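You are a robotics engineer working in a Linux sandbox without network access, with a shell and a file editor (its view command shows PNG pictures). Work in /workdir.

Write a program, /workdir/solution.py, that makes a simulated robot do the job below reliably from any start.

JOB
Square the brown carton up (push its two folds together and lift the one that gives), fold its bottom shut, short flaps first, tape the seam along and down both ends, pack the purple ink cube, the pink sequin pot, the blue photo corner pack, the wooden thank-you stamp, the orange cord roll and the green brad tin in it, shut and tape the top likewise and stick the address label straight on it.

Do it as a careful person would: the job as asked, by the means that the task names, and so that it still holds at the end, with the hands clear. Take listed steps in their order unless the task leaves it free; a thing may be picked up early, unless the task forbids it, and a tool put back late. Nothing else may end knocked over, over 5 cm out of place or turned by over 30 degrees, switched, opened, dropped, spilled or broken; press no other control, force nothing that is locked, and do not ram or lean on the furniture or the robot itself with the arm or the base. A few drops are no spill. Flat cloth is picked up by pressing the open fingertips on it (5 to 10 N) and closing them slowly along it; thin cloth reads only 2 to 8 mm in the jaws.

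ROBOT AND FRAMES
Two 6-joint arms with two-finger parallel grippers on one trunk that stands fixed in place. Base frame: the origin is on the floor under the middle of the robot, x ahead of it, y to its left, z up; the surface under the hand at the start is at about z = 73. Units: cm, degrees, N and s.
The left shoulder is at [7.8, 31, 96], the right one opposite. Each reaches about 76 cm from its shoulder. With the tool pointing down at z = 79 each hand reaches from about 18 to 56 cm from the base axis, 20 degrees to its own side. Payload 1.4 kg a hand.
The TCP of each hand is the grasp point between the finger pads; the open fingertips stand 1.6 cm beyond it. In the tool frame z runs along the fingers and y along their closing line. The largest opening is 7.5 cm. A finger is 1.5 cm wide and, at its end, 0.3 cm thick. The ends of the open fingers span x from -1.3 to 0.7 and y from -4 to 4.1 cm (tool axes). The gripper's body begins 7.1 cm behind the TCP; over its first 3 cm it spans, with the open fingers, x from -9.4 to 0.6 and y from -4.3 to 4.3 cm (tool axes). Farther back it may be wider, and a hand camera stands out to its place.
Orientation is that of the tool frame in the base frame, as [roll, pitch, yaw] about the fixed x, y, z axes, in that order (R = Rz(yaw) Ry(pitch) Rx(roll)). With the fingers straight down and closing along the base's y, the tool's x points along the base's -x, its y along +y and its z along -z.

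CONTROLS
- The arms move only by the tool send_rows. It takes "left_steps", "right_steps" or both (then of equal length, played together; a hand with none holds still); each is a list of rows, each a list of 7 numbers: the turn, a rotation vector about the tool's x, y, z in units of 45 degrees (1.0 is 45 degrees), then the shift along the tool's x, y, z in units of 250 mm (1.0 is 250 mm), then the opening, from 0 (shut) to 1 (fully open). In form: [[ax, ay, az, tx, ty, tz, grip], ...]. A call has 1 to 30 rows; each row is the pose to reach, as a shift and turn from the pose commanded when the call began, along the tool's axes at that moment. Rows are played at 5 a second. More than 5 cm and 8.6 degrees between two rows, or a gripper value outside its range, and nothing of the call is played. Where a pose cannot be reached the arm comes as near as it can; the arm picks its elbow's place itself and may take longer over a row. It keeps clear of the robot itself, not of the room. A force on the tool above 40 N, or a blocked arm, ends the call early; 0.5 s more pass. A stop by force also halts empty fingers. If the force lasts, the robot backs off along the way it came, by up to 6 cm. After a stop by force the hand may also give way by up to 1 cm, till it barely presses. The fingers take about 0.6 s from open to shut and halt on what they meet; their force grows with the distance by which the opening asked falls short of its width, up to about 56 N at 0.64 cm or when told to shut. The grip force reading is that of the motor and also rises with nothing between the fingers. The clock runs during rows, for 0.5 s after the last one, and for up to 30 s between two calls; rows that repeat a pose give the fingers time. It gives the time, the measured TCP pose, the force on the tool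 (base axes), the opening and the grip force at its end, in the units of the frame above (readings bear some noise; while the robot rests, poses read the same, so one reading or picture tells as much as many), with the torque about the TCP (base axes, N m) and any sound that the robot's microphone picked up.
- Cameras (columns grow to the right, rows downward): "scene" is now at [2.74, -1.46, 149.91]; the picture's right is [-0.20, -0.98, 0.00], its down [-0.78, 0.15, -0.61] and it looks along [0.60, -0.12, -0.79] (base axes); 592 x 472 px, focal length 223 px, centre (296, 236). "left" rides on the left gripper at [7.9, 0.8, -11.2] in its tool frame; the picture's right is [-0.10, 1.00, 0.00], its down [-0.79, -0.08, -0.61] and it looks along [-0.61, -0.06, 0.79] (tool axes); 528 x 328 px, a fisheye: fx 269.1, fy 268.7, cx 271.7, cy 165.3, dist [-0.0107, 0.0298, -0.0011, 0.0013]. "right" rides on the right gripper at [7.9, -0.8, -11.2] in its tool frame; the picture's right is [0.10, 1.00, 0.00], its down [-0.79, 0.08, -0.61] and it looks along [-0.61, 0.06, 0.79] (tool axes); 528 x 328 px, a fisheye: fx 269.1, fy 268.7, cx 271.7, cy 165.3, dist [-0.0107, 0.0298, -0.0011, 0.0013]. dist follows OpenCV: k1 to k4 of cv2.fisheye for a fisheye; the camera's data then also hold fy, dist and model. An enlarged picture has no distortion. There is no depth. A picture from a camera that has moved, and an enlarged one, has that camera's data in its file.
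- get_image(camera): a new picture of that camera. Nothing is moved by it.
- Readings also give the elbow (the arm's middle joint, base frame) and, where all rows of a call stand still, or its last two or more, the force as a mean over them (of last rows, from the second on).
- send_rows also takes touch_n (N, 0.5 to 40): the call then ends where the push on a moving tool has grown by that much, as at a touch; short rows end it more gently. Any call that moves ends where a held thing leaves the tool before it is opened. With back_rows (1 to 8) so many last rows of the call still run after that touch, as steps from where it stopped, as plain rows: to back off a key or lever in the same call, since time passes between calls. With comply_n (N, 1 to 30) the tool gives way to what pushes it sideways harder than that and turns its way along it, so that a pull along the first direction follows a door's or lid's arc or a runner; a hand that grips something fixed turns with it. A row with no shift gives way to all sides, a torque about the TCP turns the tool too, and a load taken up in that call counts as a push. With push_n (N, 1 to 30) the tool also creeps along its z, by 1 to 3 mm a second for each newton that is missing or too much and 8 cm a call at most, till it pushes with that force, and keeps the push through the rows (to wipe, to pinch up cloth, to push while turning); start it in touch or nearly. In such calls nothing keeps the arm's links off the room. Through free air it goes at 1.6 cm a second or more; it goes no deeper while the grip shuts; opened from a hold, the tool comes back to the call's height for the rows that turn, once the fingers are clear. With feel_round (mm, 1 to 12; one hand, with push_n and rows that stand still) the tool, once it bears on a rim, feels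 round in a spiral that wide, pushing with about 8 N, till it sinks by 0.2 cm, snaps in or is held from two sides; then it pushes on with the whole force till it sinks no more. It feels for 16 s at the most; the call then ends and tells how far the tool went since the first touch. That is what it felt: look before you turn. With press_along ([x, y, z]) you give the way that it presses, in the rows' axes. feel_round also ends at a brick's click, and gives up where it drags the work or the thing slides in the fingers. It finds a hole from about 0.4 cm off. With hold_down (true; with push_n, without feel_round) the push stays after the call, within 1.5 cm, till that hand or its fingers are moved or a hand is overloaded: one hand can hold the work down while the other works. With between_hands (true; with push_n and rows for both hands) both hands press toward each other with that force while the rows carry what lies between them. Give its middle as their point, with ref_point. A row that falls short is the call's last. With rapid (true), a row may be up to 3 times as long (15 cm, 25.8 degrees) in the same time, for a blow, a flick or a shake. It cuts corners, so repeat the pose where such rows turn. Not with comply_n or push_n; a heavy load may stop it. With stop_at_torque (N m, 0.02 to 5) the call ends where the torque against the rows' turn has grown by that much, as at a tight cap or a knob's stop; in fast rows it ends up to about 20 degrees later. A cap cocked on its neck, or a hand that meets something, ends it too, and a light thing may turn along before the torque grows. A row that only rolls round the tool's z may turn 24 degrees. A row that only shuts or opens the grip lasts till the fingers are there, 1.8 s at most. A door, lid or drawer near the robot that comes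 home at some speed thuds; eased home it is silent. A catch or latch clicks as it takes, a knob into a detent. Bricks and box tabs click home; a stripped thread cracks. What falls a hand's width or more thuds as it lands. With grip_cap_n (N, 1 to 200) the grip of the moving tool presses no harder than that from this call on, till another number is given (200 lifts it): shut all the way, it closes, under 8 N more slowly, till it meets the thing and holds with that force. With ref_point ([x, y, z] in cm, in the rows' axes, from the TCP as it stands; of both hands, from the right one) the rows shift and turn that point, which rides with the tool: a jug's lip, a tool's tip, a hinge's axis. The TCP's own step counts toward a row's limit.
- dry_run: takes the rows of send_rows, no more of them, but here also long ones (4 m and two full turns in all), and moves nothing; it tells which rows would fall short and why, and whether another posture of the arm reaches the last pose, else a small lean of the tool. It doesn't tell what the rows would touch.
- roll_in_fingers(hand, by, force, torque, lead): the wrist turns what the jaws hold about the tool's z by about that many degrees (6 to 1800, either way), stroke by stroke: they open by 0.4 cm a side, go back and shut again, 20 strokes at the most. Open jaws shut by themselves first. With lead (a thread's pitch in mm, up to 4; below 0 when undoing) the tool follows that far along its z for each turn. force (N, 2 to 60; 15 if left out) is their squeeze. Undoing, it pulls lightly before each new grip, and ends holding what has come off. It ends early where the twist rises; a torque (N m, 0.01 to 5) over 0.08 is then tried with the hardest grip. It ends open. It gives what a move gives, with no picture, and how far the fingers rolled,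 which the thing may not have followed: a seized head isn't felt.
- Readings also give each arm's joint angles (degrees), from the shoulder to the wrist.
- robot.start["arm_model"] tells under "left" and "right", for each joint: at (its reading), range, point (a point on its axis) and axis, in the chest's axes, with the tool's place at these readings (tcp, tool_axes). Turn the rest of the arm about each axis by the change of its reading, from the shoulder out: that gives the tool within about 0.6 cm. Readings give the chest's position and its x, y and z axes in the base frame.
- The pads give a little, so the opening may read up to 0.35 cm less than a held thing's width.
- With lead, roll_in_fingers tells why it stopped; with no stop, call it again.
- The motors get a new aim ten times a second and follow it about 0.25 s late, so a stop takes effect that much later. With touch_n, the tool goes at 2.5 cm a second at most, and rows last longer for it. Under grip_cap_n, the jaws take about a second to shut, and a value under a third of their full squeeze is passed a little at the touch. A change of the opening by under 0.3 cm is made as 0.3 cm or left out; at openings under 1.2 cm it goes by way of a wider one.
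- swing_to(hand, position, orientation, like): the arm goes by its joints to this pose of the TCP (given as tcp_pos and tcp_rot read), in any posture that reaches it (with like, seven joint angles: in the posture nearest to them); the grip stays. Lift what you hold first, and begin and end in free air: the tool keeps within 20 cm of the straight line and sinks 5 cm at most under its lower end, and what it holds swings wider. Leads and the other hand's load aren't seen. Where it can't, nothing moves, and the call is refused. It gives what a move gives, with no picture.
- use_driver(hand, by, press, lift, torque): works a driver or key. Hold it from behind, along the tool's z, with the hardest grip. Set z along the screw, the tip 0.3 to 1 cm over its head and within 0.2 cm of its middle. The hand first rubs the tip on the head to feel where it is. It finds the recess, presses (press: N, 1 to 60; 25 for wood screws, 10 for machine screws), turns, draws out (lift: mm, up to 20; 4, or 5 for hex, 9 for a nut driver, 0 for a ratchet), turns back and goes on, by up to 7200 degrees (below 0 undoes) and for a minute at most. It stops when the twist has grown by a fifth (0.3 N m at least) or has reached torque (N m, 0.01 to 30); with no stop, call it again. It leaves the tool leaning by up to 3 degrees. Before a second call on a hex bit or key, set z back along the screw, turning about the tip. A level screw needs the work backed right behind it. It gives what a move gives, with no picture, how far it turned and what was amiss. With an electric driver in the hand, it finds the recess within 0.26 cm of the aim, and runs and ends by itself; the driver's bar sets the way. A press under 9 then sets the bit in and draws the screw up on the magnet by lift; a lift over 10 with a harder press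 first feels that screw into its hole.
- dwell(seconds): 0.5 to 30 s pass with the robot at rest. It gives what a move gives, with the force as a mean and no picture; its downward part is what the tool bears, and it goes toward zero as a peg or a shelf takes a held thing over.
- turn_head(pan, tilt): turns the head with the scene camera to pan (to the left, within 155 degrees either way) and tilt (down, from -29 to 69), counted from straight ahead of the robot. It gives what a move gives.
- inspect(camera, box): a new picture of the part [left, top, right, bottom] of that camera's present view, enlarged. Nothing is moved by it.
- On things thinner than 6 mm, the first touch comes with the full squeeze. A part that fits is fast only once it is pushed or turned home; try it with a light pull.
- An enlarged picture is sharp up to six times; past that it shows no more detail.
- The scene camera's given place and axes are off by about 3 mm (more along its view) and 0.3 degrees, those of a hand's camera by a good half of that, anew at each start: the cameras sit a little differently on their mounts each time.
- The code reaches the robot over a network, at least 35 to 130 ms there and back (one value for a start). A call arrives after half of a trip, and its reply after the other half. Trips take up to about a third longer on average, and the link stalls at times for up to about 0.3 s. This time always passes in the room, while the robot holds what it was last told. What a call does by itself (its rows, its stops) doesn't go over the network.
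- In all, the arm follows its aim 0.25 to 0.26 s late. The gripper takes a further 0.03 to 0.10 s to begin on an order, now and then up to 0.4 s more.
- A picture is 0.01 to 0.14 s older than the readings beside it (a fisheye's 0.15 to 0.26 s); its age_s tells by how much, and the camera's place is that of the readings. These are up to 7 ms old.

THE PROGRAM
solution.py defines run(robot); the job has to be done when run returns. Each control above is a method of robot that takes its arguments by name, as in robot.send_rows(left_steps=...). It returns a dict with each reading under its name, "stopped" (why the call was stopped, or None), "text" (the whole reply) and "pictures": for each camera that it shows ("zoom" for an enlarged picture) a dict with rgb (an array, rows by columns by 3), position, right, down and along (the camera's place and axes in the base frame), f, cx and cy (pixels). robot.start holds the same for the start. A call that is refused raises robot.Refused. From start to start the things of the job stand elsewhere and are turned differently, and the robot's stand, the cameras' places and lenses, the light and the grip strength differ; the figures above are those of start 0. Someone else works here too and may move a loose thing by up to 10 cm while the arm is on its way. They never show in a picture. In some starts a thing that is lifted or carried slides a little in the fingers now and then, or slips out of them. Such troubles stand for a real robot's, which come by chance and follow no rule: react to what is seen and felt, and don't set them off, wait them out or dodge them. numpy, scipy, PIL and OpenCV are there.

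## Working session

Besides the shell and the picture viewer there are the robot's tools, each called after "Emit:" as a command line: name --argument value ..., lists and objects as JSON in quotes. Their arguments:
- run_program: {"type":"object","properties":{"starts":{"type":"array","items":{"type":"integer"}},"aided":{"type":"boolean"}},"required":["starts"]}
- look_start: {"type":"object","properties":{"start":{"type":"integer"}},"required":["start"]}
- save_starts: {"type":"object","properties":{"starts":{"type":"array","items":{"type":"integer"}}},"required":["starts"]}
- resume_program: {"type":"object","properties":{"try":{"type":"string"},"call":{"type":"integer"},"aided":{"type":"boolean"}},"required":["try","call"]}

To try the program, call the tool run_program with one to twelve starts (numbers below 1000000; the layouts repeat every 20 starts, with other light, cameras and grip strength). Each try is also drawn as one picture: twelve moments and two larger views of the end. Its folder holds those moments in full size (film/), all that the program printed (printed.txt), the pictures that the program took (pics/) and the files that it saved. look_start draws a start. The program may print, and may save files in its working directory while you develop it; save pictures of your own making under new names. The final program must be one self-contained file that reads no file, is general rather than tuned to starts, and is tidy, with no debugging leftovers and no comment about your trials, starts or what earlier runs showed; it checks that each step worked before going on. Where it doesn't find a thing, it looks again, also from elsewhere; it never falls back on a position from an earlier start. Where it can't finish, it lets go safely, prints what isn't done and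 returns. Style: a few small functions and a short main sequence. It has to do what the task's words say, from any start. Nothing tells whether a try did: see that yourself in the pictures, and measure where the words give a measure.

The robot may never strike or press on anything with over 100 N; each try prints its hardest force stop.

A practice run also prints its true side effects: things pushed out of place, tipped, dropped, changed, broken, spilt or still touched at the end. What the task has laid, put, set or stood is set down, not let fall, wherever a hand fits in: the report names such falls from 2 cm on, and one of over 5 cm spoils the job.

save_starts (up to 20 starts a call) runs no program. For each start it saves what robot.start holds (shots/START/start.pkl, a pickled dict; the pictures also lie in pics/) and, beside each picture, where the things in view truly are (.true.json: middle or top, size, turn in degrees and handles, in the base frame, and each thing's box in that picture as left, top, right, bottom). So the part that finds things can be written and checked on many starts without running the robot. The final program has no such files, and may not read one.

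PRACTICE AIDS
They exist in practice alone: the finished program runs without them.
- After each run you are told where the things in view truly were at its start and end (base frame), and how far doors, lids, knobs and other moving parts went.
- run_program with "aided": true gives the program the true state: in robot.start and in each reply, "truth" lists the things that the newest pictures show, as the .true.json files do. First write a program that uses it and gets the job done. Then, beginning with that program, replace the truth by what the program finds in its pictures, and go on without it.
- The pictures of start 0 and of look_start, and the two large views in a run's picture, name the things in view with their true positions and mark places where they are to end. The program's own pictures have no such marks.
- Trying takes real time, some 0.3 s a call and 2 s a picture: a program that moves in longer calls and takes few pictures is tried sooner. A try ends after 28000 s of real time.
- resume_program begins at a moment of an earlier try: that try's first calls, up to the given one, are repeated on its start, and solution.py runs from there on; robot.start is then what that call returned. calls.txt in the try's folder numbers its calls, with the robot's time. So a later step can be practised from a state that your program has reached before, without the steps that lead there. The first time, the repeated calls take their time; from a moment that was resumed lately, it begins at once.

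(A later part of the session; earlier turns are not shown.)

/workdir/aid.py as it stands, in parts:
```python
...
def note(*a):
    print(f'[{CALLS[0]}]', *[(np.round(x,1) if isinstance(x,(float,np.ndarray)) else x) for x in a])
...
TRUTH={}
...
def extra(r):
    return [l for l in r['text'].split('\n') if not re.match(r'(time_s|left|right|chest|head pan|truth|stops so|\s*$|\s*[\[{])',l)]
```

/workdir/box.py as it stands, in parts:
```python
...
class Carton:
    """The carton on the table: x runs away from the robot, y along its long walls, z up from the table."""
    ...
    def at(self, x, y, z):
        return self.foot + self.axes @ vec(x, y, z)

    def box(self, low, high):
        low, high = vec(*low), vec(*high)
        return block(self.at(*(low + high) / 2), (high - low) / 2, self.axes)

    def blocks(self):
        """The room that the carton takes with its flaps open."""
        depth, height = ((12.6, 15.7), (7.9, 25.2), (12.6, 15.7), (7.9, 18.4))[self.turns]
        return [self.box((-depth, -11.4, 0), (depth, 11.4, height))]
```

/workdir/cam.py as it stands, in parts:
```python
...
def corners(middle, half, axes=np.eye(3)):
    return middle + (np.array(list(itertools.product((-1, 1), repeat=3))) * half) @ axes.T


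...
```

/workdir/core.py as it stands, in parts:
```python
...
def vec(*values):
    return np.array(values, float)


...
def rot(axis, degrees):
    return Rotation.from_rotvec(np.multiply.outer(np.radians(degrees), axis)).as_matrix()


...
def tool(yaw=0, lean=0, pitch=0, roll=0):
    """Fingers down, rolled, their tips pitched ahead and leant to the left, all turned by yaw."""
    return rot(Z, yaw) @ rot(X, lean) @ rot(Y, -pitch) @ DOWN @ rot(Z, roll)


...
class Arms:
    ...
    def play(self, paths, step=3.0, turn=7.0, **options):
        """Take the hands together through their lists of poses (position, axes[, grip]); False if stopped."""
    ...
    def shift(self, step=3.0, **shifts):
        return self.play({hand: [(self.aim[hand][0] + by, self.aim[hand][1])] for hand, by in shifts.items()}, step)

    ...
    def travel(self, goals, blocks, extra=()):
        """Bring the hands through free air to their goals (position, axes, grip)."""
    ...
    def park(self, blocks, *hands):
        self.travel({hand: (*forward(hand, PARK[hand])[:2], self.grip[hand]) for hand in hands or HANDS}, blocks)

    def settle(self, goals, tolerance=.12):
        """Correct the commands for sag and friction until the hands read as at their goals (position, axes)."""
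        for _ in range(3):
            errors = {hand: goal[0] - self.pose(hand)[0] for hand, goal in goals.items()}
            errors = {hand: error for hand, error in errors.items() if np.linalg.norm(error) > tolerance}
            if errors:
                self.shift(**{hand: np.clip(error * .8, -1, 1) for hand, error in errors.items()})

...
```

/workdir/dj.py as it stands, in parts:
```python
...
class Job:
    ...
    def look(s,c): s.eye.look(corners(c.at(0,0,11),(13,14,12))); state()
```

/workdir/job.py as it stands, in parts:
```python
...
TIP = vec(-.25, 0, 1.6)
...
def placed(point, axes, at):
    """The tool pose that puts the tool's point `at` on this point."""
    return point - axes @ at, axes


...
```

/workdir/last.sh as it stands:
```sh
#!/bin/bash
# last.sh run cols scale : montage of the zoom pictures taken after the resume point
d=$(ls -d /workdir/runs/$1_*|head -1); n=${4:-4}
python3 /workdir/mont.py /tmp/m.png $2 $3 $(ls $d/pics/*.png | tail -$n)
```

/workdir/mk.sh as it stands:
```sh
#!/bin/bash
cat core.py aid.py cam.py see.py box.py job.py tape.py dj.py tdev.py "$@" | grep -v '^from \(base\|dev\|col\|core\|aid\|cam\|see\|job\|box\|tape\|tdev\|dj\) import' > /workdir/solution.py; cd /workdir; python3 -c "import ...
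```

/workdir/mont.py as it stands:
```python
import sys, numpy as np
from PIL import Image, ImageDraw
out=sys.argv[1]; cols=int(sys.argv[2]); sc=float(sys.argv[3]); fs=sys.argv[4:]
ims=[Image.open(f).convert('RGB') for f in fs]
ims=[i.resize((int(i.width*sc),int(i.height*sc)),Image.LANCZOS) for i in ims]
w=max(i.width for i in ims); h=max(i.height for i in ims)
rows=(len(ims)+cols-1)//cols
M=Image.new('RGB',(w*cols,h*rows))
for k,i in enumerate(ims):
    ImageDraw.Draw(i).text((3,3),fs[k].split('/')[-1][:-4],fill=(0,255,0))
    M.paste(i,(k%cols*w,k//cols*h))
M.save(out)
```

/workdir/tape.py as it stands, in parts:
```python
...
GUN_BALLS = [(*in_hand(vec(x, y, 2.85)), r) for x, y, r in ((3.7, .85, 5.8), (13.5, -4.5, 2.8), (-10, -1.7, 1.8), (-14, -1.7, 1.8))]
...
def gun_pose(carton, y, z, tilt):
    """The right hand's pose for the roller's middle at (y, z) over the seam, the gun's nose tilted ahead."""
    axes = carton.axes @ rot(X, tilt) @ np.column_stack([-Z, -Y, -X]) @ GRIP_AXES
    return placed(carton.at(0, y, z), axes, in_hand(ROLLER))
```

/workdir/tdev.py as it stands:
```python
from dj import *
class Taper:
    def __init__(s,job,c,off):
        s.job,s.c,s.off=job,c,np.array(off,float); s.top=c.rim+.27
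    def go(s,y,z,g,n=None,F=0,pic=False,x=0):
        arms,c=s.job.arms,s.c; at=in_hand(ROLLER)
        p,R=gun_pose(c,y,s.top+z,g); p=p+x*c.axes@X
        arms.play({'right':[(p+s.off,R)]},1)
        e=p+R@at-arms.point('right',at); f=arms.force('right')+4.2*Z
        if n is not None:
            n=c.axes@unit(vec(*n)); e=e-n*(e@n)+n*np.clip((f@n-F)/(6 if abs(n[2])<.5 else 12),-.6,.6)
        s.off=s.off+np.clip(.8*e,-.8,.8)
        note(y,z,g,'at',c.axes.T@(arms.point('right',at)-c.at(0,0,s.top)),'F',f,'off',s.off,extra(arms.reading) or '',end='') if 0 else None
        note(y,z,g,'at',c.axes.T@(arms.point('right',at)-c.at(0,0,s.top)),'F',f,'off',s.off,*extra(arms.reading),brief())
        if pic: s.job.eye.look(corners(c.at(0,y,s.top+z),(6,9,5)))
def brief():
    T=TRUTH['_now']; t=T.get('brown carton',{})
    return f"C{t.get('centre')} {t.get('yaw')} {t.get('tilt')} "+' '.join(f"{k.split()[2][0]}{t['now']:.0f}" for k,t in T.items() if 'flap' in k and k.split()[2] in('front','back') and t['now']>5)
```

View /tmp/m.png

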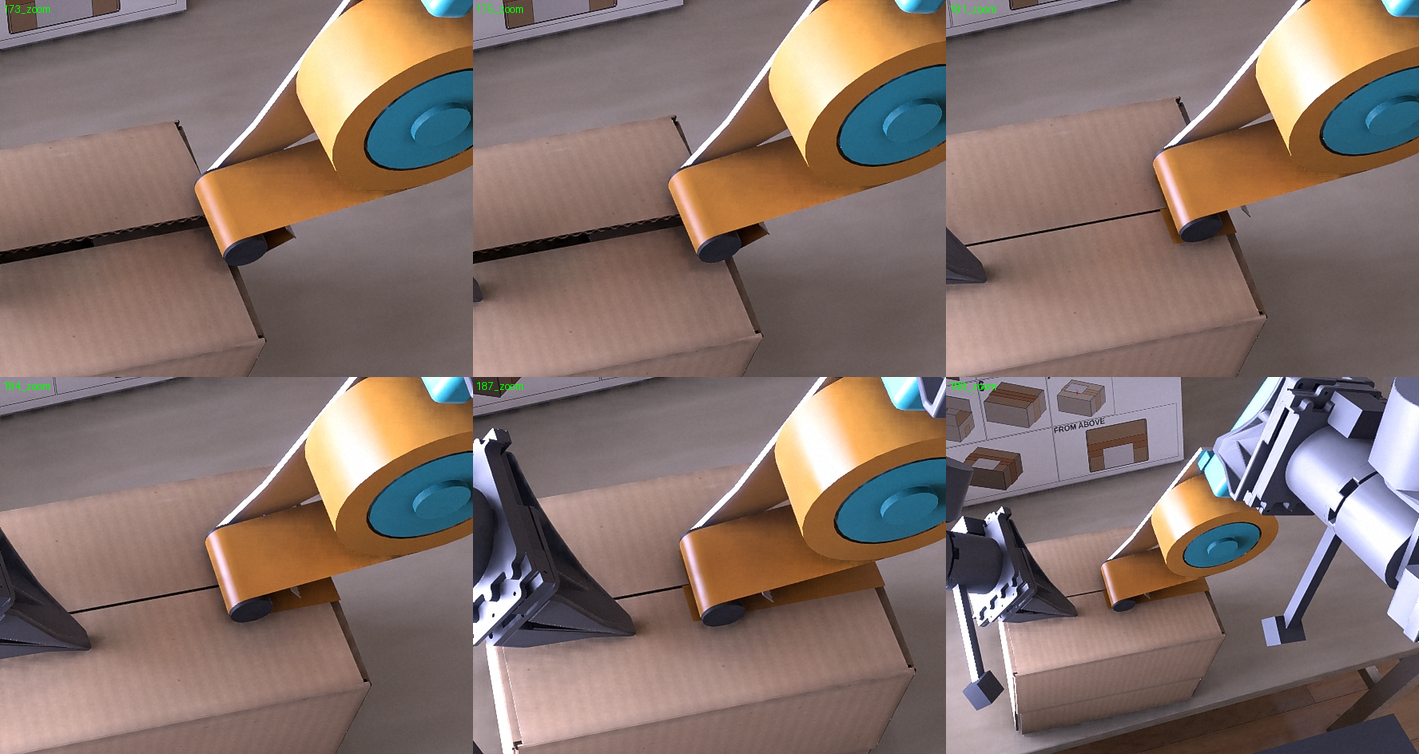

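```bash
cd /workdir && cat > t1.py <<'E'
from tdev import *
def run(robot):
    job=Job(robot,'056_start1',125); arms=job.arms
    c=Carton(35.45,-17.75,-3,1); t=Taper(job,c,[1.8,-.81,.92])
    t.go(-13,-3,15,x=.7)
    for i in range(3): t.go(-12.6,-3,15,(0,-1,0),7,x=.7)
    for i in range(3): t.go(-12.6,-3,15,(0,-1,0),7,x=.7)
    t.go(-12.6,-2.5,15,(0,-1,0),7,True,x=.7)
    for z in (-1.5,-.5): t.go(-12.6,z,15,(0,-1,0),6,True,x=.7)
E
./mk.sh t1.py
```

```text
(no output)
```

Emit:
resume_program --try "056_start1" --call 125 --aided true

```text
start 1: the program ran to its end; ended at 238 s after 13 calls; force stops 0; side effects: swap carton front bottom is still touched; swap gun is still touched; swap carton back bottom is still touched; picture: runs/059_start1/film.png
truly, at the start (base frame, cm): brown carton middle [41.7, -12.7, 73.2], turned -106.0 degrees; purple ink cube middle [35.2, 30.9, 74.6], turned -102.0 degrees; brown carton inside top [37.4, -11.5, 80.8], turned -106.0 degrees; pink sequin pot middle [34.1, 23.4, 74.8], turned -97.0 degrees; blue photo corner pack middle [33.0, 15.9, 74.7], turned -101.0 degrees; wooden thank-you stamp middle [42.7, 29.8, 74.7], turned -96.0 degrees; orange cord roll middle [41.6, 22.3, 74.9], turned -100.0 degrees; green brad tin middle [40.5, 14.8, 74.5], turned -95.0 degrees; address label middle [55.6, 11.2, 80.5], turned -80.0 degrees; brown carton left bottom flap middle [34.5, -7.0, 73.8], turned to 0.0 degrees (shut 90.0, open 0.0); brown carton front bottom flap middle [33.2, -10.2, 73.2], turned to 0.0 degrees (shut 90.0, open 0.0); brown carton left wall middle [42.7, -9.3, 73.8], turned to 2.0 degrees (shut 90.0, open 0.0); brown carton back bottom flap middle [29.0, -24.6, 74.1], turned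 to 0.0 degrees (shut 90.0, open 0.0); supplies tray middle [37.9, 22.8, 73.5], turned -98.0 degrees; brown carton back wall middle [37.5, -27.1, 74.1], turned to 178.0 degrees (shut 90.0, open 0.0); brown carton left top flap middle [50.8, -11.7, 73.8], turned to 0.0 degrees (shut 90.0, open 0.0)
truly, at the end (base frame, cm): brown carton middle [27.8, -17.2, 85.6], turned -93.0 degrees; purple ink cube middle [35.2, 30.9, 74.6], turned -102.0 degrees; brown carton inside top [35.4, -17.6, 90.1], turned -93.0 degrees; pink sequin pot middle [34.1, 23.4, 74.8], turned -97.0 degrees; blue photo corner pack middle [33.0, 15.9, 74.7], turned -101.0 degrees; wooden thank-you stamp middle [42.7, 29.8, 74.7], turned -96.0 degrees; orange cord roll middle [41.6, 22.3, 74.9], turned -100.0 degrees; green brad tin middle [40.5, 14.8, 74.5], turned -95.0 degrees; address label middle [55.6, 11.2, 80.5], turned -80.0 degrees; brown carton left bottom flap middle [35.7, -10.4, 90.3], turned to 90.2 degrees (shut 90.0, open 0.0); brown carton front bottom flap middle [31.6, -17.4, 90.7], turned to 90.3 degrees (shut 90.0, open 0.0); brown carton back bottom flap middle [39.3, -18.2, 91.2], turned to 82.9 degrees (shut 90.0, open 0.0); teal tape gun middle [34.9, -37.6, 102.4], turned 102.0 degrees; brown carton left wall middle [36.1, -6.6, 85.6], turned to 88.4 degrees (shut 90.0, open 0.0); brown carton right bottom flap middle [35.1, -25.1, 90.3], turned to 90.1 degrees (shut 90.0, open 0.0); brown carton back wall middle [43.1, -18.4, 85.6], turned to 91.6 degrees (shut 90.0, open 0.0)
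truly, parts that move: brown carton left bottom flap turns from 90 (shut) to 0 (open) degrees: 0 at the start, 0 to 90.2 on the way, 90.2 at the end; brown carton front bottom flap turns from 90 (shut) to 0 (open) degrees: 0 at the start, 0 to 90.3 on the way, 90.3 at the end; brown carton left wall turns from 90 (shut) to 0 (open) degrees: 2 at the start, 2 to 88.4 on the way, 88.4 at the end; brown carton back bottom flap turns from 90 (shut) to 0 (open) degrees: 0 at the start, 0 to 82.9 on the way, 82.9 at the end; brown carton back wall turns from 90 (shut) to 0 (open) degrees: 178 at the start, 91.6 to 178 on the way, 91.6 at the end; brown carton left top flap turns from 90 (shut) to 0 (open) degrees: 0 at the start, 0 to 0 on the way, 0 at the end; brown carton right bottom flap turns from 90 (shut) to 0 (open) degrees: 90.1 at the start, 90.1 to 90.1 on the way, 90.1 at the end
[126] -13 -3 15 at [  1.1 -13.1  -3.2] F [ 0.5 -1.  -0.7] off [ 1.5 -0.7  1.1] C[27.8, -17.2, 85.6] -93.0 90 f90 b83
[127] -12.6 -3 15 at [  0.8 -12.7  -2.9] F [ 0.2 -1.2  0.5] off [ 1.4 -0.2  1. ] C[27.8, -17.2, 85.6] -93.0 90 f90 b83
[128] -12.6 -3 15 at [  0.7 -12.2  -3. ] F [ 0.5 -1.1  0.7] off [1.5 0.3 1. ] C[27.8, -17.2, 85.6] -93.0 90 f90 b83
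[129] -12.6 -3 15 at [  0.7 -11.8  -3. ] F [ 0.7 -1.8  1.2] off [1.4 0.8 1. ] C[27.8, -17.2, 85.6] -93.0 90 f90 b83
[130] -12.6 -3 15 at [  0.8 -11.8  -3.1] F [ 0.9 -2.3  1.1] off [1.4 1.2 1.1] C[27.8, -17.2, 85.6] -93.0 90 f90 b83
[131] -12.6 -3 15 at [  0.8 -11.8  -3.1] F [-0.2 -2.2  0.4] off [1.3 1.7 1.2] C[27.8, -17.2, 85.6] -93.0 90 f90 b83
[132] -12.6 -3 15 at [  0.8 -11.7  -3. ] F [ 0.8 -2.9  0.8] off [1.2 2.2 1.2] C[27.8, -17.2, 85.6] -93.0 90 f90 b83
[133] -12.6 -2.5 15 at [  0.8 -11.7  -2.7] F [-0.8 -2.3 -1.7] off [1.2 2.7 1.3] C[27.8, -17.2, 85.6] -93.0 90 f90 b83
[135] -12.6 -1.5 15 at [  0.8 -11.7  -1.7] F [-0.1 -2.9 -1.7] off [1.1 3.1 1.5] C[27.8, -17.2, 85.6] -93.0 90 f90 b83
[137] -12.6 -0.5 15 at [  0.8 -11.6  -0.7] F [-1.6 -3.5 -0.3] off [1.1 3.4 1.6] C[27.8, -17.2, 85.6] -93.0 90 f90 b83
```

```bash
cd /workdir && ./last.sh 059 3 0.8 3
```

```text
(no output)
```

View /tmp/m.png

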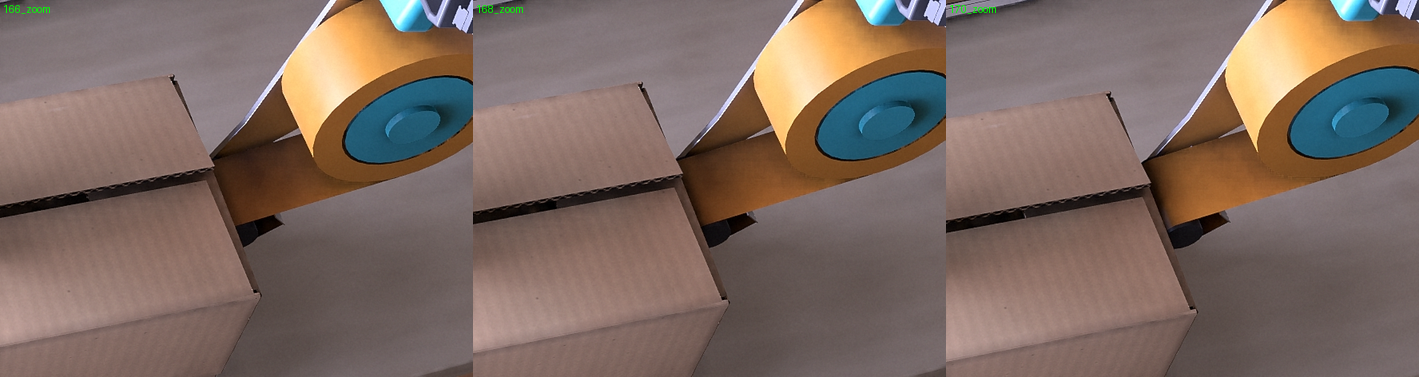

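```bash
cd /workdir && cat > t1.py <<'E'
from tdev import *
def run(robot):
    job=Job(robot,'058_start1',154); arms=job.arms
    c=Carton(35.45,-17.75,-3,1); t=Taper(job,c,[-.9,-.7,-.8])
    arms.shift(left=vec(0,2,5)); note(brief())
    arms.shift(left=vec(0,15,3)); arms.park(job.room.blocks(),'left'); note(brief())
    for y,g in ((1,10),(3,0),(5,-8),(7,-15),(9,-20),(10.5,-25)): t.go(y,1.25,g,(0,0,1),8,y in(5,10.5),x=.5)
    for z in (3,5,8,12):
        t.go(12,z,-25,pic=z in (5,12),x=.5)
E
./mk.sh t1.py
```

```text
(no output)
```

Emit:
resume_program --try "058_start1" --call 154 --aided true

```text
start 1: the program ran to its end; ended at 272 s after 17 calls; force stops 0; side effects: swap gun is still touched; picture: runs/060_start1/film.png
truly, at the start (base frame, cm): brown carton middle [41.7, -12.7, 73.2], turned -106.0 degrees; purple ink cube middle [35.2, 30.9, 74.6], turned -102.0 degrees; brown carton inside top [37.4, -11.5, 80.8], turned -106.0 degrees; pink sequin pot middle [34.1, 23.4, 74.8], turned -97.0 degrees; blue photo corner pack middle [33.0, 15.9, 74.7], turned -101.0 degrees; wooden thank-you stamp middle [42.7, 29.8, 74.7], turned -96.0 degrees; orange cord roll middle [41.6, 22.3, 74.9], turned -100.0 degrees; green brad tin middle [40.5, 14.8, 74.5], turned -95.0 degrees; address label middle [55.6, 11.2, 80.5], turned -80.0 degrees; brown carton left bottom flap middle [34.5, -7.0, 73.8], turned to 0.0 degrees (shut 90.0, open 0.0); brown carton front bottom flap middle [33.2, -10.2, 73.2], turned to 0.0 degrees (shut 90.0, open 0.0); brown carton left wall middle [42.7, -9.3, 73.8], turned to 2.0 degrees (shut 90.0, open 0.0); brown carton back bottom flap middle [29.0, -24.6, 74.1], turned to 0.0 degrees (shut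 90.0, open 0.0); supplies tray middle [37.9, 22.8, 73.5], turned -98.0 degrees; brown carton back wall middle [37.5, -27.1, 74.1], turned to 178.0 degrees (shut 90.0, open 0.0); brown carton left top flap middle [50.8, -11.7, 73.8], turned to 0.0 degrees (shut 90.0, open 0.0)
truly, at the end (base frame, cm): brown carton middle [27.7, -17.0, 85.6], turned -93.0 degrees; purple ink cube middle [35.2, 30.9, 74.6], turned -102.0 degrees; brown carton inside top [35.3, -17.4, 90.1], turned -93.0 degrees; pink sequin pot middle [34.1, 23.4, 74.8], turned -97.0 degrees; blue photo corner pack middle [33.0, 15.9, 74.7], turned -101.0 degrees; wooden thank-you stamp middle [42.7, 29.8, 74.7], turned -96.0 degrees; orange cord roll middle [41.6, 22.3, 74.9], turned -100.0 degrees; green brad tin middle [40.5, 14.8, 74.5], turned -95.0 degrees; address label middle [55.6, 11.2, 80.5], turned -80.0 degrees; teal tape gun middle [36.3, -4.8, 117.7], turned -95.0 degrees; brown carton left bottom flap middle [35.6, -10.3, 90.3], turned to 90.2 degrees (shut 90.0, open 0.0); supplies tray middle [37.9, 22.8, 73.5], turned -98.0 degrees; brown carton front bottom flap middle [31.5, -17.2, 90.7], turned to 90.3 degrees (shut 90.0, open 0.0); brown carton back bottom flap middle [39.2, -18.0, 90.7], turned to 89.9 degrees (shut 90.0, open 0.0); brown carton left wall middle [35.9, -6.4, 85.6], turned to 88.4 degrees (shut 90.0, open 0.0); brown carton right bottom flap middle [35.0, -25.0, 90.3], turned to 90.1 degrees (shut 90.0, open 0.0)
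truly, parts that move: brown carton left bottom flap turns from 90 (shut) to 0 (open) degrees: 0 at the start, 0 to 90.2 on the way, 90.2 at the end; brown carton front bottom flap turns from 90 (shut) to 0 (open) degrees: 0 at the start, 0 to 90.3 on the way, 90.3 at the end; brown carton left wall turns from 90 (shut) to 0 (open) degrees: 2 at the start, 2 to 88.4 on the way, 88.4 at the end; brown carton back bottom flap turns from 90 (shut) to 0 (open) degrees: 0 at the start, 0 to 90.3 on the way, 89.9 at the end; brown carton back wall turns from 90 (shut) to 0 (open) degrees: 178 at the start, 91.6 to 178 on the way, 91.6 at the end; brown carton left top flap turns from 90 (shut) to 0 (open) degrees: 0 at the start, 0 to 0 on the way, -0 at the end; brown carton right bottom flap turns from 90 (shut) to 0 (open) degrees: 90.1 at the start, 90.1 to 90.1 on the way, 90.1 at the end; brown carton right wall turns from 90 (shut) to 0 (open) degrees: 88.4 at the start, 88.4 to 88.4 on the way, 88.4 at the end
[155] C[27.7, -17.0, 85.6] -93.0 90 f90 b90
[157] C[27.7, -17.0, 85.6] -93.0 90 f90 b90
[158] 1 1.2 10 at [0.5 1.5 1.8] F [ 0.  -1.6  5.9] off [-0.9 -1.1 -0.9] heard: rip C[27.7, -17.0, 85.6] -93.0 90 b90 f90
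[159] 3 1.2 0 at [0.7 3.4 1.7] F [ 0.4 -1.1  5.2] off [-1.2 -1.4 -1.1] heard: rip C[27.7, -17.0, 85.6] -93.0 90 f90 b90
[160] 5 1.2 -8 at [1.  4.9 1.6] F [ 0.9 -1.5 10.6] off [-1.6 -1.3 -1. ] heard: rip C[27.7, -17.0, 85.6] -93.0 90 f90 b90
[162] 7 1.2 -15 at [0.2 5.9 1.4] F [ 1.3 -1.   9.5] off [-1.3 -0.5 -0.9] C[27.7, -17.0, 85.6] -93.0 90 f90 b90
[163] 9 1.2 -20 at [-0.4  7.   1.2] F [ 0.1 -2.2  8.9] off [-0.5  0.3 -0.8] heard: rip C[27.7, -17.0, 85.6] -93.0 90 f90 b90
[164] 10.5 1.2 -25 at [-0.   9.   1.2] F [-0.4 -3.   4.1] off [-0.1  1.1 -1.1] heard: rip C[27.7, -17.0, 85.6] -93.0 90 f90 b90
[166] 12 3 -25 at [-0.1 14.   1.3] F [-0.7 -1.9 -1.5] off [ 0.3  0.3 -0.3] C[27.7, -17.0, 85.6] -93.0 90 f90 b90
[167] 12 5 -25 at [ 0.3 13.5  3.7] F [ 0.5  0.3 -1.3] off [ 0.4 -0.5  0.5] C[27.7, -17.0, 85.6] -93.0 90 f90 b90
[169] 12 8 -25 at [ 0.4 12.7  7.7] F [-0.3 -2.7 -1.2] off [ 0.5 -1.1  0.8] C[27.7, -17.0, 85.6] -93.0 90 f90 b90
[170] 12 12 -25 at [ 0.6 12.1 12. ] F [-0.4 -2.1 -2. ] off [ 0.4 -1.1  0.8] heard: snap C[27.7, -17.0, 85.6] -93.0 90 f90 b90
```

```bash
cd /workdir && ./last.sh 060 2 1 4
```

```text
(no output)
```

View /tmp/m.png

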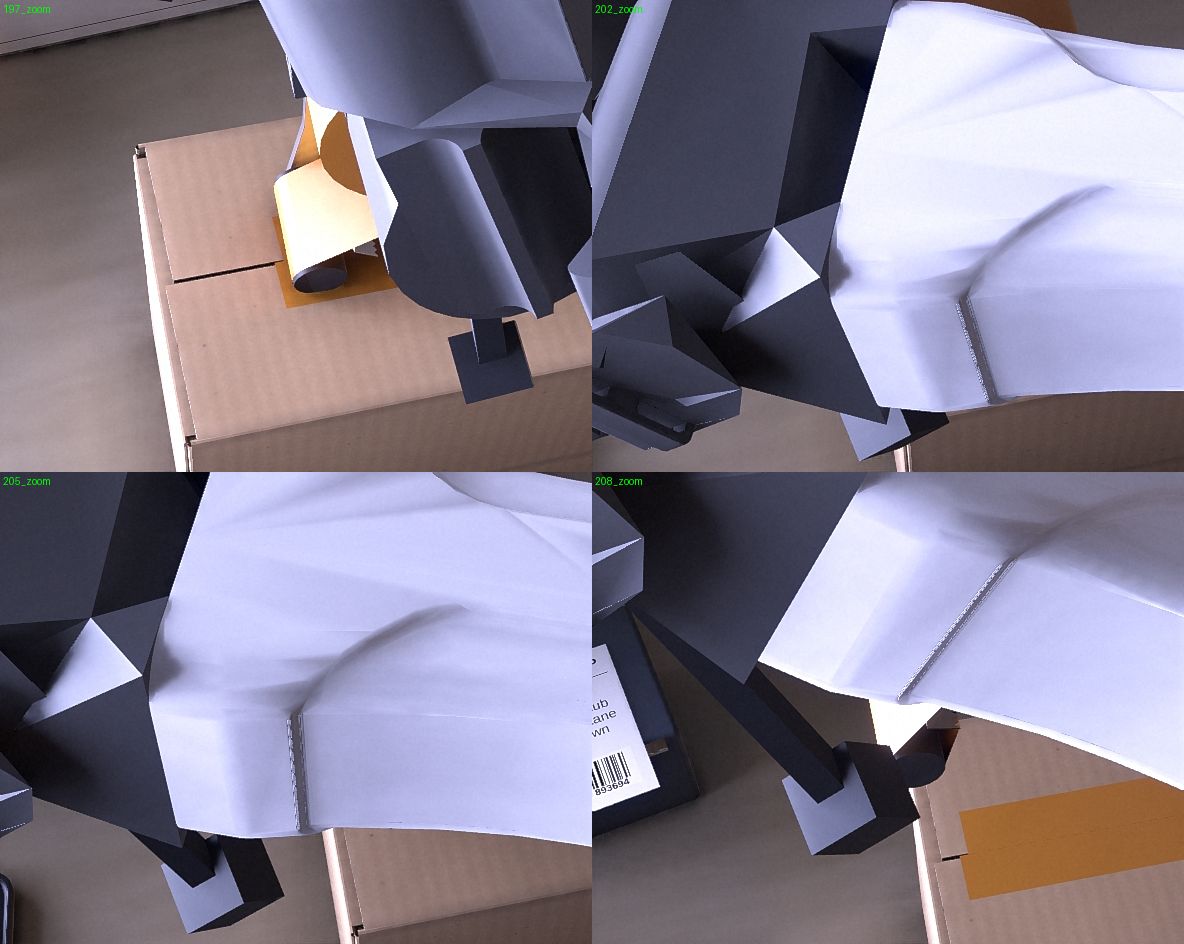

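```bash
cd /workdir && ls runs/060_start1/film
```

```text
00_237s.png
01_237s.png
02_250s.png
03_250s.png
04_250s.png
05_250s.png
06_264s.png
07_264s.png
08_264s.png
09_264s.png
10_272s.png
11_272s.png
```

View /workdir/runs/060_start1/film.png

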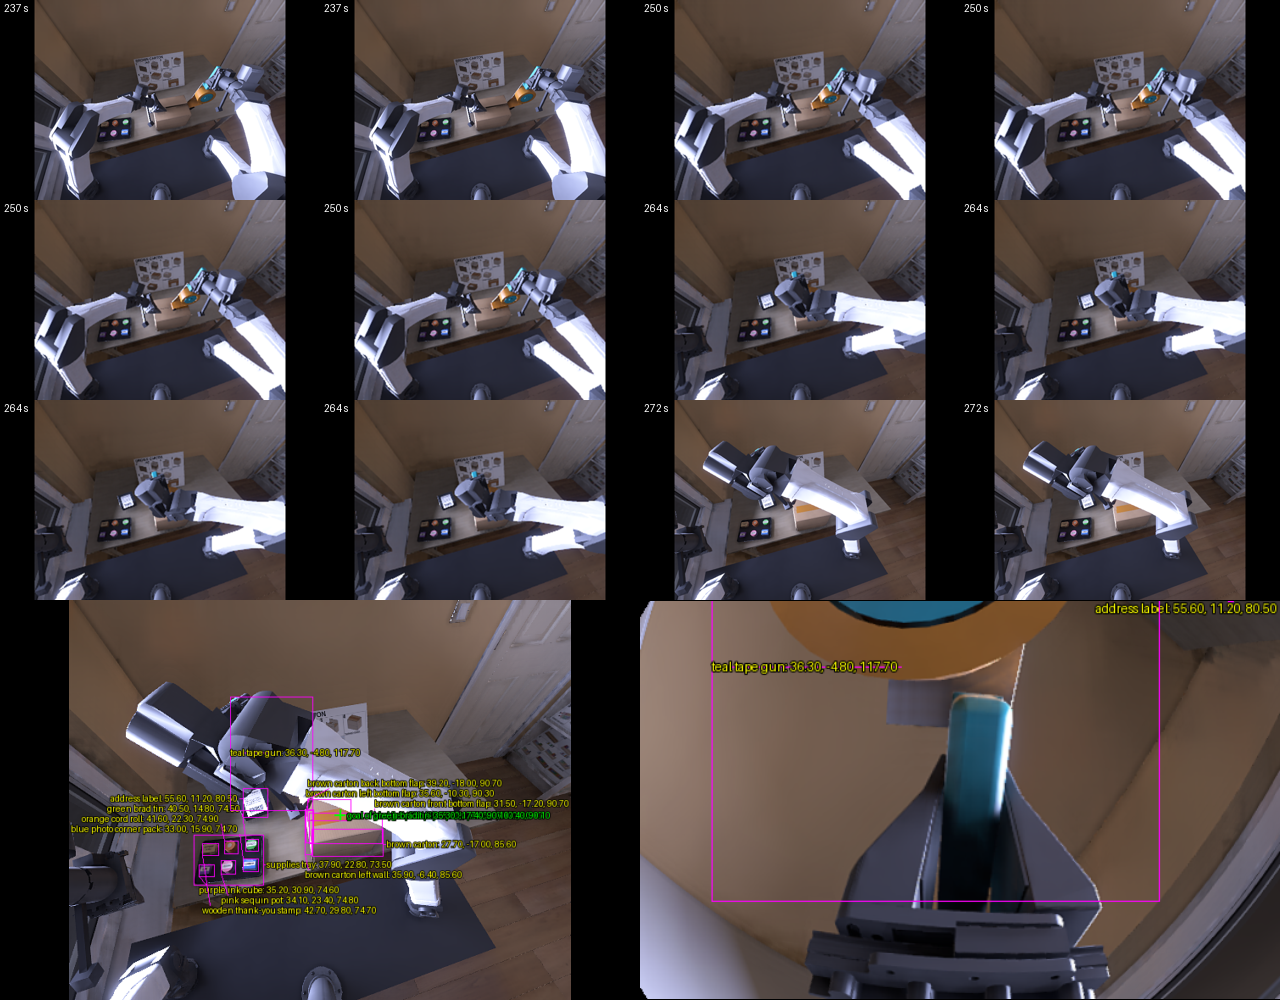

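```bash
cd /workdir && cat > t1.py <<'E'
from tdev import *
def run(robot):
    job=Job(robot,'060_start1',170); arms=job.arms
    c=Carton(35.35,-17.55,-3,1); t=Taper(job,c,[1.5,-.8,.9])
    blocks=job.room.blocks()+[c.box((-8,-11.5,0),(8,11.5,18))]
    arms.travel({'right':(*gun_pose(c,-16,t.top-2,15),0)},blocks,GUN_BALLS)
    R=tool(c.yaw,-55,20)
    p=placed(c.at(0,11.6,t.top-3.5),R,TIP)
    arms.travel({'left':(p[0]+3*Y,R,0)},blocks); arms.settle({'left':(p[0]+3*Y,R)}); arms.shift(left=-3*Y)
    t.go(-13,-3,15,x=.5)
    for i in range(5):
        t.off[1]+=.7; t.go(-12.6,-3,15,(0,-1,0),7,x=.5)
    for z,g in ((-3,25),(-3,35),(-3,45),(-3,55),(-3,65),(-3,75),(-2,75),(-1,75)): t.go(-12.6,z,g,(0,-1,0),6,x=.5,pic=g==75 and z==-3)
E
./mk.sh t1.py
```

```text
(no output)
```

Emit:
resume_program --try "060_start1" --call 170 --aided true

```text
start 1: the program ran to its end; ended at 301 s after 19 calls; force stops 0; side effects: swap carton left is still touched; swap gun is still touched; picture: runs/061_start1/film.png
truly, at the start (base frame, cm): brown carton middle [41.7, -12.7, 73.2], turned -106.0 degrees; purple ink cube middle [35.2, 30.9, 74.6], turned -102.0 degrees; brown carton inside top [37.4, -11.5, 80.8], turned -106.0 degrees; pink sequin pot middle [34.1, 23.4, 74.8], turned -97.0 degrees; blue photo corner pack middle [33.0, 15.9, 74.7], turned -101.0 degrees; wooden thank-you stamp middle [42.7, 29.8, 74.7], turned -96.0 degrees; orange cord roll middle [41.6, 22.3, 74.9], turned -100.0 degrees; green brad tin middle [40.5, 14.8, 74.5], turned -95.0 degrees; address label middle [55.6, 11.2, 80.5], turned -80.0 degrees; brown carton left bottom flap middle [34.5, -7.0, 73.8], turned to 0.0 degrees (shut 90.0, open 0.0); brown carton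 front bottom flap middle [33.2, -10.2, 73.2], turned to 0.0 degrees (shut 90.0, open 0.0); brown carton left wall middle [42.7, -9.3, 73.8], turned to 2.0 degrees (shut 90.0, open 0.0); brown carton back bottom flap middle [29.0, -24.6, 74.1], turned to 0.0 degrees (shut 90.0, open 0.0); supplies tray middle [37.9, 22.8, 73.5], turned -98.0 degrees; brown carton back wall middle [37.5, -27.1, 74.1], turned to 178.0 degrees (shut 90.0, open 0.0); brown carton left top flap middle [50.8, -11.7, 73.8], turned to 0.0 degrees (shut 90.0, open 0.0)
truly, at the end (base frame, cm): brown carton middle [28.0, -15.3, 87.1], turned -94.0 degrees; purple ink cube middle [35.2, 30.9, 74.6], turned -102.0 degrees; brown carton inside top [35.7, -15.2, 91.5], turned -94.0 degrees; pink sequin pot middle [34.1, 23.4, 74.8], turned -97.0 degrees; blue photo corner pack middle [33.0, 15.9, 74.7], turned -101.0 degrees; green brad tin middle [40.5, 14.8, 74.5], turned -95.0 degrees; address label middle [55.6, 11.2, 80.5], turned -80.0 degrees; brown carton left wall middle [36.4, -5.1, 85.4], turned to 88.4 degrees (shut 90.0, open 0.0); brown carton left bottom flap middle [36.1, -8.1, 90.6], turned to 90.1 degrees (shut 90.0, open 0.0); teal tape gun middle [32.0, -43.1, 91.7], turned 79.0 degrees; brown carton left top flap middle [36.3, -6.3, 77.0], turned to -0.0 degrees (shut 90.0, open 0.0); brown carton front bottom flap middle [31.8, -14.9, 92.1], turned to 90.2 degrees (shut 90.0, open 0.0); brown carton back bottom flap middle [39.5, -15.8, 92.1], turned to 89.8 degrees (shut 90.0, open 0.0); brown carton back wall middle [43.2, -16.9, 87.1], turned to 91.6 degrees (shut 90.0, open 0.0); brown carton front top flap middle [27.9, -16.6, 78.3], turned to 0.6 degrees (shut 90.0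, open 0.0); brown carton right bottom flap middle [35.2, -22.7, 92.8], turned to 89.9 degrees (shut 90.0, open 0.0)
truly, parts that move: brown carton left bottom flap turns from 90 (shut) to 0 (open) degrees: 0 at the start, 0 to 90.2 on the way, 90.1 at the end; brown carton front bottom flap turns from 90 (shut) to 0 (open) degrees: 0 at the start, 0 to 90.3 on the way, 90.2 at the end; brown carton left wall turns from 90 (shut) to 0 (open) degrees: 2 at the start, 2 to 88.4 on the way, 88.4 at the end; brown carton back bottom flap turns from 90 (shut) to 0 (open) degrees: 0 at the start, 0 to 90 on the way, 89.8 at the end; brown carton back wall turns from 90 (shut) to 0 (open) degrees: 178 at the start, 91.6 to 178 on the way, 91.6 at the end; brown carton left top flap turns from 90 (shut) to 0 (open) degrees: 0 at the start, 0 to 0 on the way, -0 at the end; brown carton front top flap turns from 90 (shut) to 0 (open) degrees: 1.4 at the start, 0.6 to 1.4 on the way, 0.6 at the end; brown carton right bottom flap turns from 90 (shut) to 0 (open) degrees: 89.9 at the start, 89.9 to 89.9 on the way, 89.9 at the end
[175] -13 -3 15 at [  0.5 -13.1  -3.2] F [ 0.1 -1.   1.2] off [ 1.5 -0.7  1.1] C[27.7, -17.0, 85.6] -93.0 90 f90 b90
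[176] -12.6 -3 15 at [  0.6 -12.2  -2.9] F [ 0.9 -0.5  0. ] off [1.4 0.5 1. ] C[27.7, -17.0, 85.6] -93.0 90 f90 b90
[177] -12.6 -3 15 at [  0.6 -11.7  -3.1] F [-0.7 -1.7  1. ] off [1.4 1.6 1.1] C[27.7, -16.9, 85.6] -93.0 90 f90 b90
[178] -12.6 -3 15 at [  0.7 -11.5  -3.5] F [ 0.9 -2.8  1.8] off [1.3 2.8 1.4] C[27.7, -16.7, 85.6] -93.0 90 f90 b90
[179] -12.6 -3 15 at [  0.7 -11.3  -3.3] F [ 0.4 -3.3 -2. ] off [1.2 4.  1.7] C[27.8, -16.6, 85.6] -93.0 90 f90 b90
[180] -12.6 -3 15 at [  0.6 -11.   -3.2] F [-0.7 -4.9 -0.5] off [1.1 5.  1.8] heard: rip C[27.8, -16.5, 85.7] -93.0 90 f90 b90
[181] -12.6 -3 25 at [  1.1 -11.1  -3.5] F [-0.4 -4.1  0.8] off [0.6 5.3 2.3] C[28.0, -16.5, 85.6] -92.0 90 f90 b90
[182] -12.6 -3 35 at [  1.6 -11.3  -3.3] F [ 0.  -3.2  0.3] off [-0.2  5.7  2.5] C[28.3, -16.7, 85.6] -91.0 90 f90 b90
[183] -12.6 -3 45 at [  1.7 -11.5  -3.6] F [ 0.3 -3.3  1.7] off [-1.   6.1  2.9] C[28.3, -16.7, 85.6] -91.0 90 f90 b90
[184] -12.6 -3 55 at [  1.8 -11.6  -4.1] F [ 0.  -6.1  0.7] off [-1.8  6.1  3.7] C[28.4, -16.6, 85.6] -90.0 90 f90 b90
[185] -12.6 -3 65 at [  1.6 -11.6  -4.4] F [-0.8 -6.5  1.2] off [-2.6  6.1  4.5] C[28.5, -16.5, 85.6] -90.0 90 f90 b90
[186] -12.6 -3 75 at [  2.1 -11.6  -4.4] F [ 0.  -8.9  0.5] off [-3.4  5.8  5.3] C[28.8, -16.4, 85.7] -88.0 90 f90 b90
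[188] -12.6 -2 75 at [  0.8 -11.5  -2.1] F [-0.1 -9.6 -0.3] off [-3.7  5.3  5.5] C[28.4, -16.0, 86.2] -91.0 90 f90 b90
[189] -12.6 -1 75 at [ -0.2 -11.2  -0.2] F [-1.  -7.8  1.2] off [-3.1  5.1  4.8] C[28.0, -15.3, 87.1] -94.0 90 f90 b90
```

```bash
cd /workdir && cat > t1.py <<'E'
from tdev import *
def run(robot):
    job=Job(robot,'061_start1',186); arms=job.arms
    c=Carton(35.9,-17,0,1)
    arms.shift(1,right=-8*Y); arms.shift(right=-8*Y+5*Z); note(*extra(arms.reading)); arms.shift(right=-8*Y+10*Z); note(*extra(arms.reading))
    job.look(c)
    arms.shift(left=5*Y+0*Z)
    R=tool(-20,0,45)
    blocks=job.room.blocks()+[c.box((-8,-11.5,0),(8,11.5,18))]
    arms.travel({'left':(*placed(c.at(-11,8,7),R,TIP),0)},blocks)
    for p in ((-4,8),(1,6),(6,3),(10,0)):
        arms.play({'left':[placed(c.at(*p,7),R,TIP)]},1); note(brief())
    arms.shift(left=vec(-8,10,5))
    job.eye.look(corners(c.at(3,-5,11),(13,14,12)))
E
./mk.sh t1.py
```

```text
(no output)
```

Emit:
resume_program --try "061_start1" --call 186 --aided true

```text
start 1: the program crashed; ended at 315 s after 7 calls; force stops 0; side effects: swap gun is still touched; picture: runs/062_start1/film.png
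truly, at the start (base frame, cm): brown carton middle [41.7, -12.7, 73.2], turned -106.0 degrees; purple ink cube middle [35.2, 30.9, 74.6], turned -102.0 degrees; brown carton inside top [37.4, -11.5, 80.8], turned -106.0 degrees; pink sequin pot middle [34.1, 23.4, 74.8], turned -97.0 degrees; blue photo corner pack middle [33.0, 15.9, 74.7], turned -101.0 degrees; wooden thank-you stamp middle [42.7, 29.8, 74.7], turned -96.0 degrees; orange cord roll middle [41.6, 22.3, 74.9], turned -100.0 degrees; green brad tin middle [40.5, 14.8, 74.5], turned -95.0 degrees; address label middle [55.6, 11.2, 80.5], turned -80.0 degrees; brown carton left bottom flap middle [34.5, -7.0, 73.8], turned to 0.0 degrees (shut 90.0, open 0.0); brown carton front bottom flap middle [33.2, -10.2, 73.2], turned to 0.0 degrees (shut 90.0, open 0.0); brown carton left wall middle [42.7, -9.3, 73.8], turned to 2.0 degrees (shut 90.0, open 0.0); brown carton back bottom flap middle [29.0, -24.6, 74.1], turned to 0.0 degrees (shut 90.0, open 0.0); supplies tray middle [37.9, 22.8, 73.5], turned -98.0 degrees; brown carton back wall middle [37.5, -27.1, 74.1], turned to 178.0 degrees (shut 90.0, open 0.0); brown carton left top flap middle [50.8, -11.7, 73.8], turned to 0.0 degrees (shut 90.0, open 0.0)
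truly, at the end (base frame, cm): brown carton middle [27.3, -16.4, 85.6], turned -95.0 degrees; purple ink cube middle [35.2, 30.9, 74.6], turned -102.0 degrees; brown carton inside top [35.0, -17.0, 90.1], turned -95.0 degrees; pink sequin pot middle [34.1, 23.4, 74.8], turned -97.0 degrees; blue photo corner pack middle [33.0, 15.9, 74.7], turned -101.0 degrees; wooden thank-you stamp middle [42.7, 29.8, 74.7], turned -96.0 degrees; orange cord roll middle [41.6, 22.3, 74.9], turned -100.0 degrees; green brad tin middle [40.5, 14.8, 74.5], turned -95.0 degrees; address label middle [55.6, 11.2, 80.5], turned -80.0 degrees; teal tape gun middle [31.6, -62.5, 102.2], turned 90.0 degrees; brown carton front top flap middle [27.4, -16.4, 76.8], turned to 0.6 degrees (shut 90.0, open 0.0); brown carton front bottom flap middle [31.1, -16.7, 90.7], turned to 90.2 degrees (shut 90.0, open 0.0); brown carton left bottom flap middle [35.5, -9.8, 90.3], turned to 90.0 degrees (shut 90.0, open 0.0); brown carton left wall middle [35.9, -6.0, 85.6], turned to 88.4 degrees (shut 90.0, open 0.0); brown carton left top flap middle [35.9, -6.0, 77.2], turned to -0.0 degrees (shut 90.0, open 0.0); brown carton back bottom flap middle [38.8, -17.7, 90.7], turned to 89.8 degrees (shut 90.0, open 0.0)
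truly, parts that move: brown carton left bottom flap turns from 90 (shut) to 0 (open) degrees: 0 at the start, 0 to 90.2 on the way, 90 at the end; brown carton front bottom flap turns from 90 (shut) to 0 (open) degrees: 0 at the start, 0 to 90.3 on the way, 90.2 at the end; brown carton left wall turns from 90 (shut) to 0 (open) degrees: 2 at the start, 2 to 88.4 on the way, 88.4 at the end; brown carton back bottom flap turns from 90 (shut) to 0 (open) degrees: 0 at the start, 0 to 89.9 on the way, 89.8 at the end; brown carton back wall turns from 90 (shut) to 0 (open) degrees: 178 at the start, 91.6 to 178 on the way, 91.6 at the end; brown carton left top flap turns from 90 (shut) to 0 (open) degrees: 0 at the start, 0 to 0 on the way, -0 at the end; window handle turns from 0 (shut) to 90 (open) degrees: 0 at the start, 0 to 0 on the way, 0 at the end; brown carton front top flap turns from 90 (shut) to 0 (open) degrees: 1.4 at the start, 0.6 to 1.4 on the way, 0.6 at the end
[188] heard: snap
[188] REACH right 5 6 [ 31.8 -67.5 109.2] [-77.  64.  14. 115.   5. -28.]
[189] STOPPED ['right hand out of reach, approached as far as the arm can: row 5 (row 5: joint 4, 5 at its end (1 is at the shoulder); short by 1.0 cm and 1.0 degrees)']
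[189]
[190]  C[27.4, -16.3, 85.6] yaw-95 tilt90 lbf=90 fbf=90 bbf=90 w 88.4
[191] TIGHT way left -6.6 23
[193] STOPPED ["left hand out of reach, approached as far as the arm can: row 13 (row 13: the arm would meet the robot's body; short by 4.6 cm and 7.0 degrees)"]
Traceback (most recent call last):
  File "solution.py", line 887, in run
    arms.travel({'left':(*placed(c.at(-11,8,7),R,TIP),0)},blocks)
    ~~~~~~~~~~~^^^^^^^^^^^^^^^^^^^^^^^^^^^^^^^^^^^^^^^^^^^^^^^^^^
  File "solution.py", line 254, in travel
    raise Failed("an arm met something on its way")
<run_path>.Failed: an arm met something on its way
```

```bash
cd /workdir && python3 mont.py /tmp/m.png 3 1 $(ls runs/061*/pics/*.png | tail -1) $(ls runs/062*/pics/*.png | tail -2)
```

```text
(no output)
```

View /tmp/m.png

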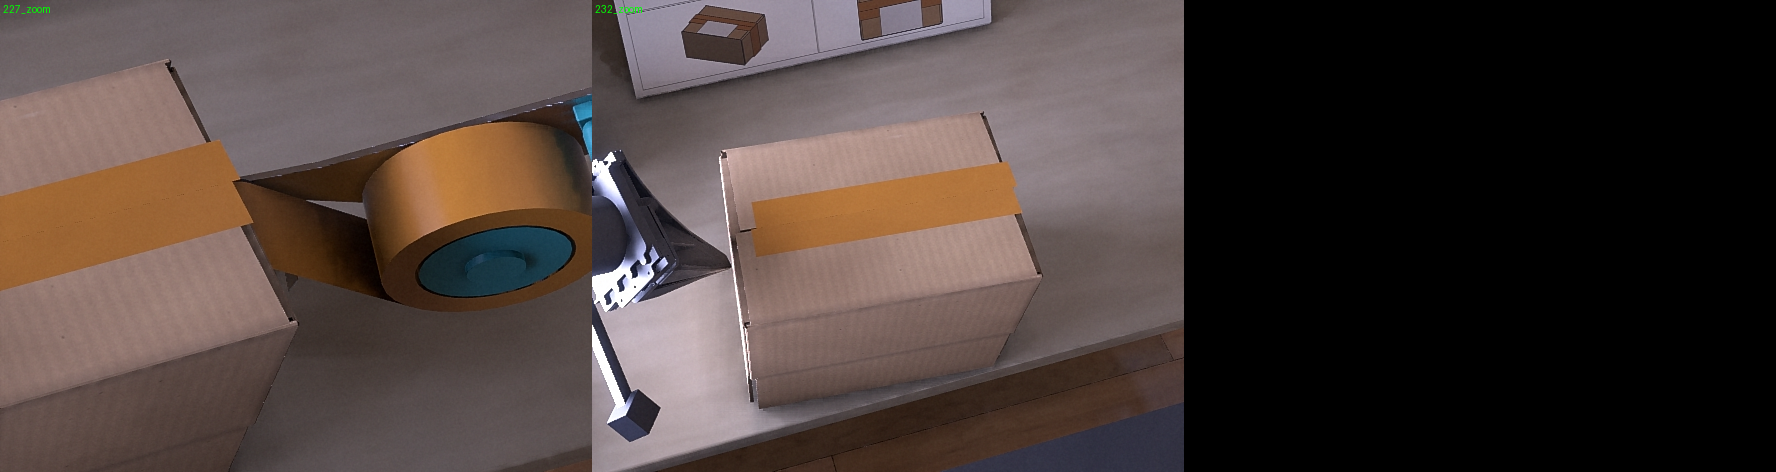

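```bash
cd /workdir && cat > t1.py <<'E'
from tdev import *
def run(robot):
    job=Job(robot,'062_start1',190); arms=job.arms
    R=arms.aim['left'][1]
    def cc():
        t=TRUTH['_now']['brown carton']; yaw=t['yaw']+90; o=np.array(t['centre'])+rot(Z,yaw)@[7.65,0,0]
        return Carton(o[0],o[1],yaw,1)
    c=cc()
    arms.shift(left=3*Y)
    arms.play({'left':[placed(c.at(6.5,13.5,6),R,TIP)]},1.5)
    for i in range(9):
        arms.play({'left':[placed(c.at(6.5,9,6),R,TIP)]},1); c=cc(); note(c.yaw,c.foot)
        if c.yaw<-60: break
    job.eye.look(corners(c.at(0,-5,11),(10,10,10)))
E
./mk.sh t1.py
```

```text
(no output)
```

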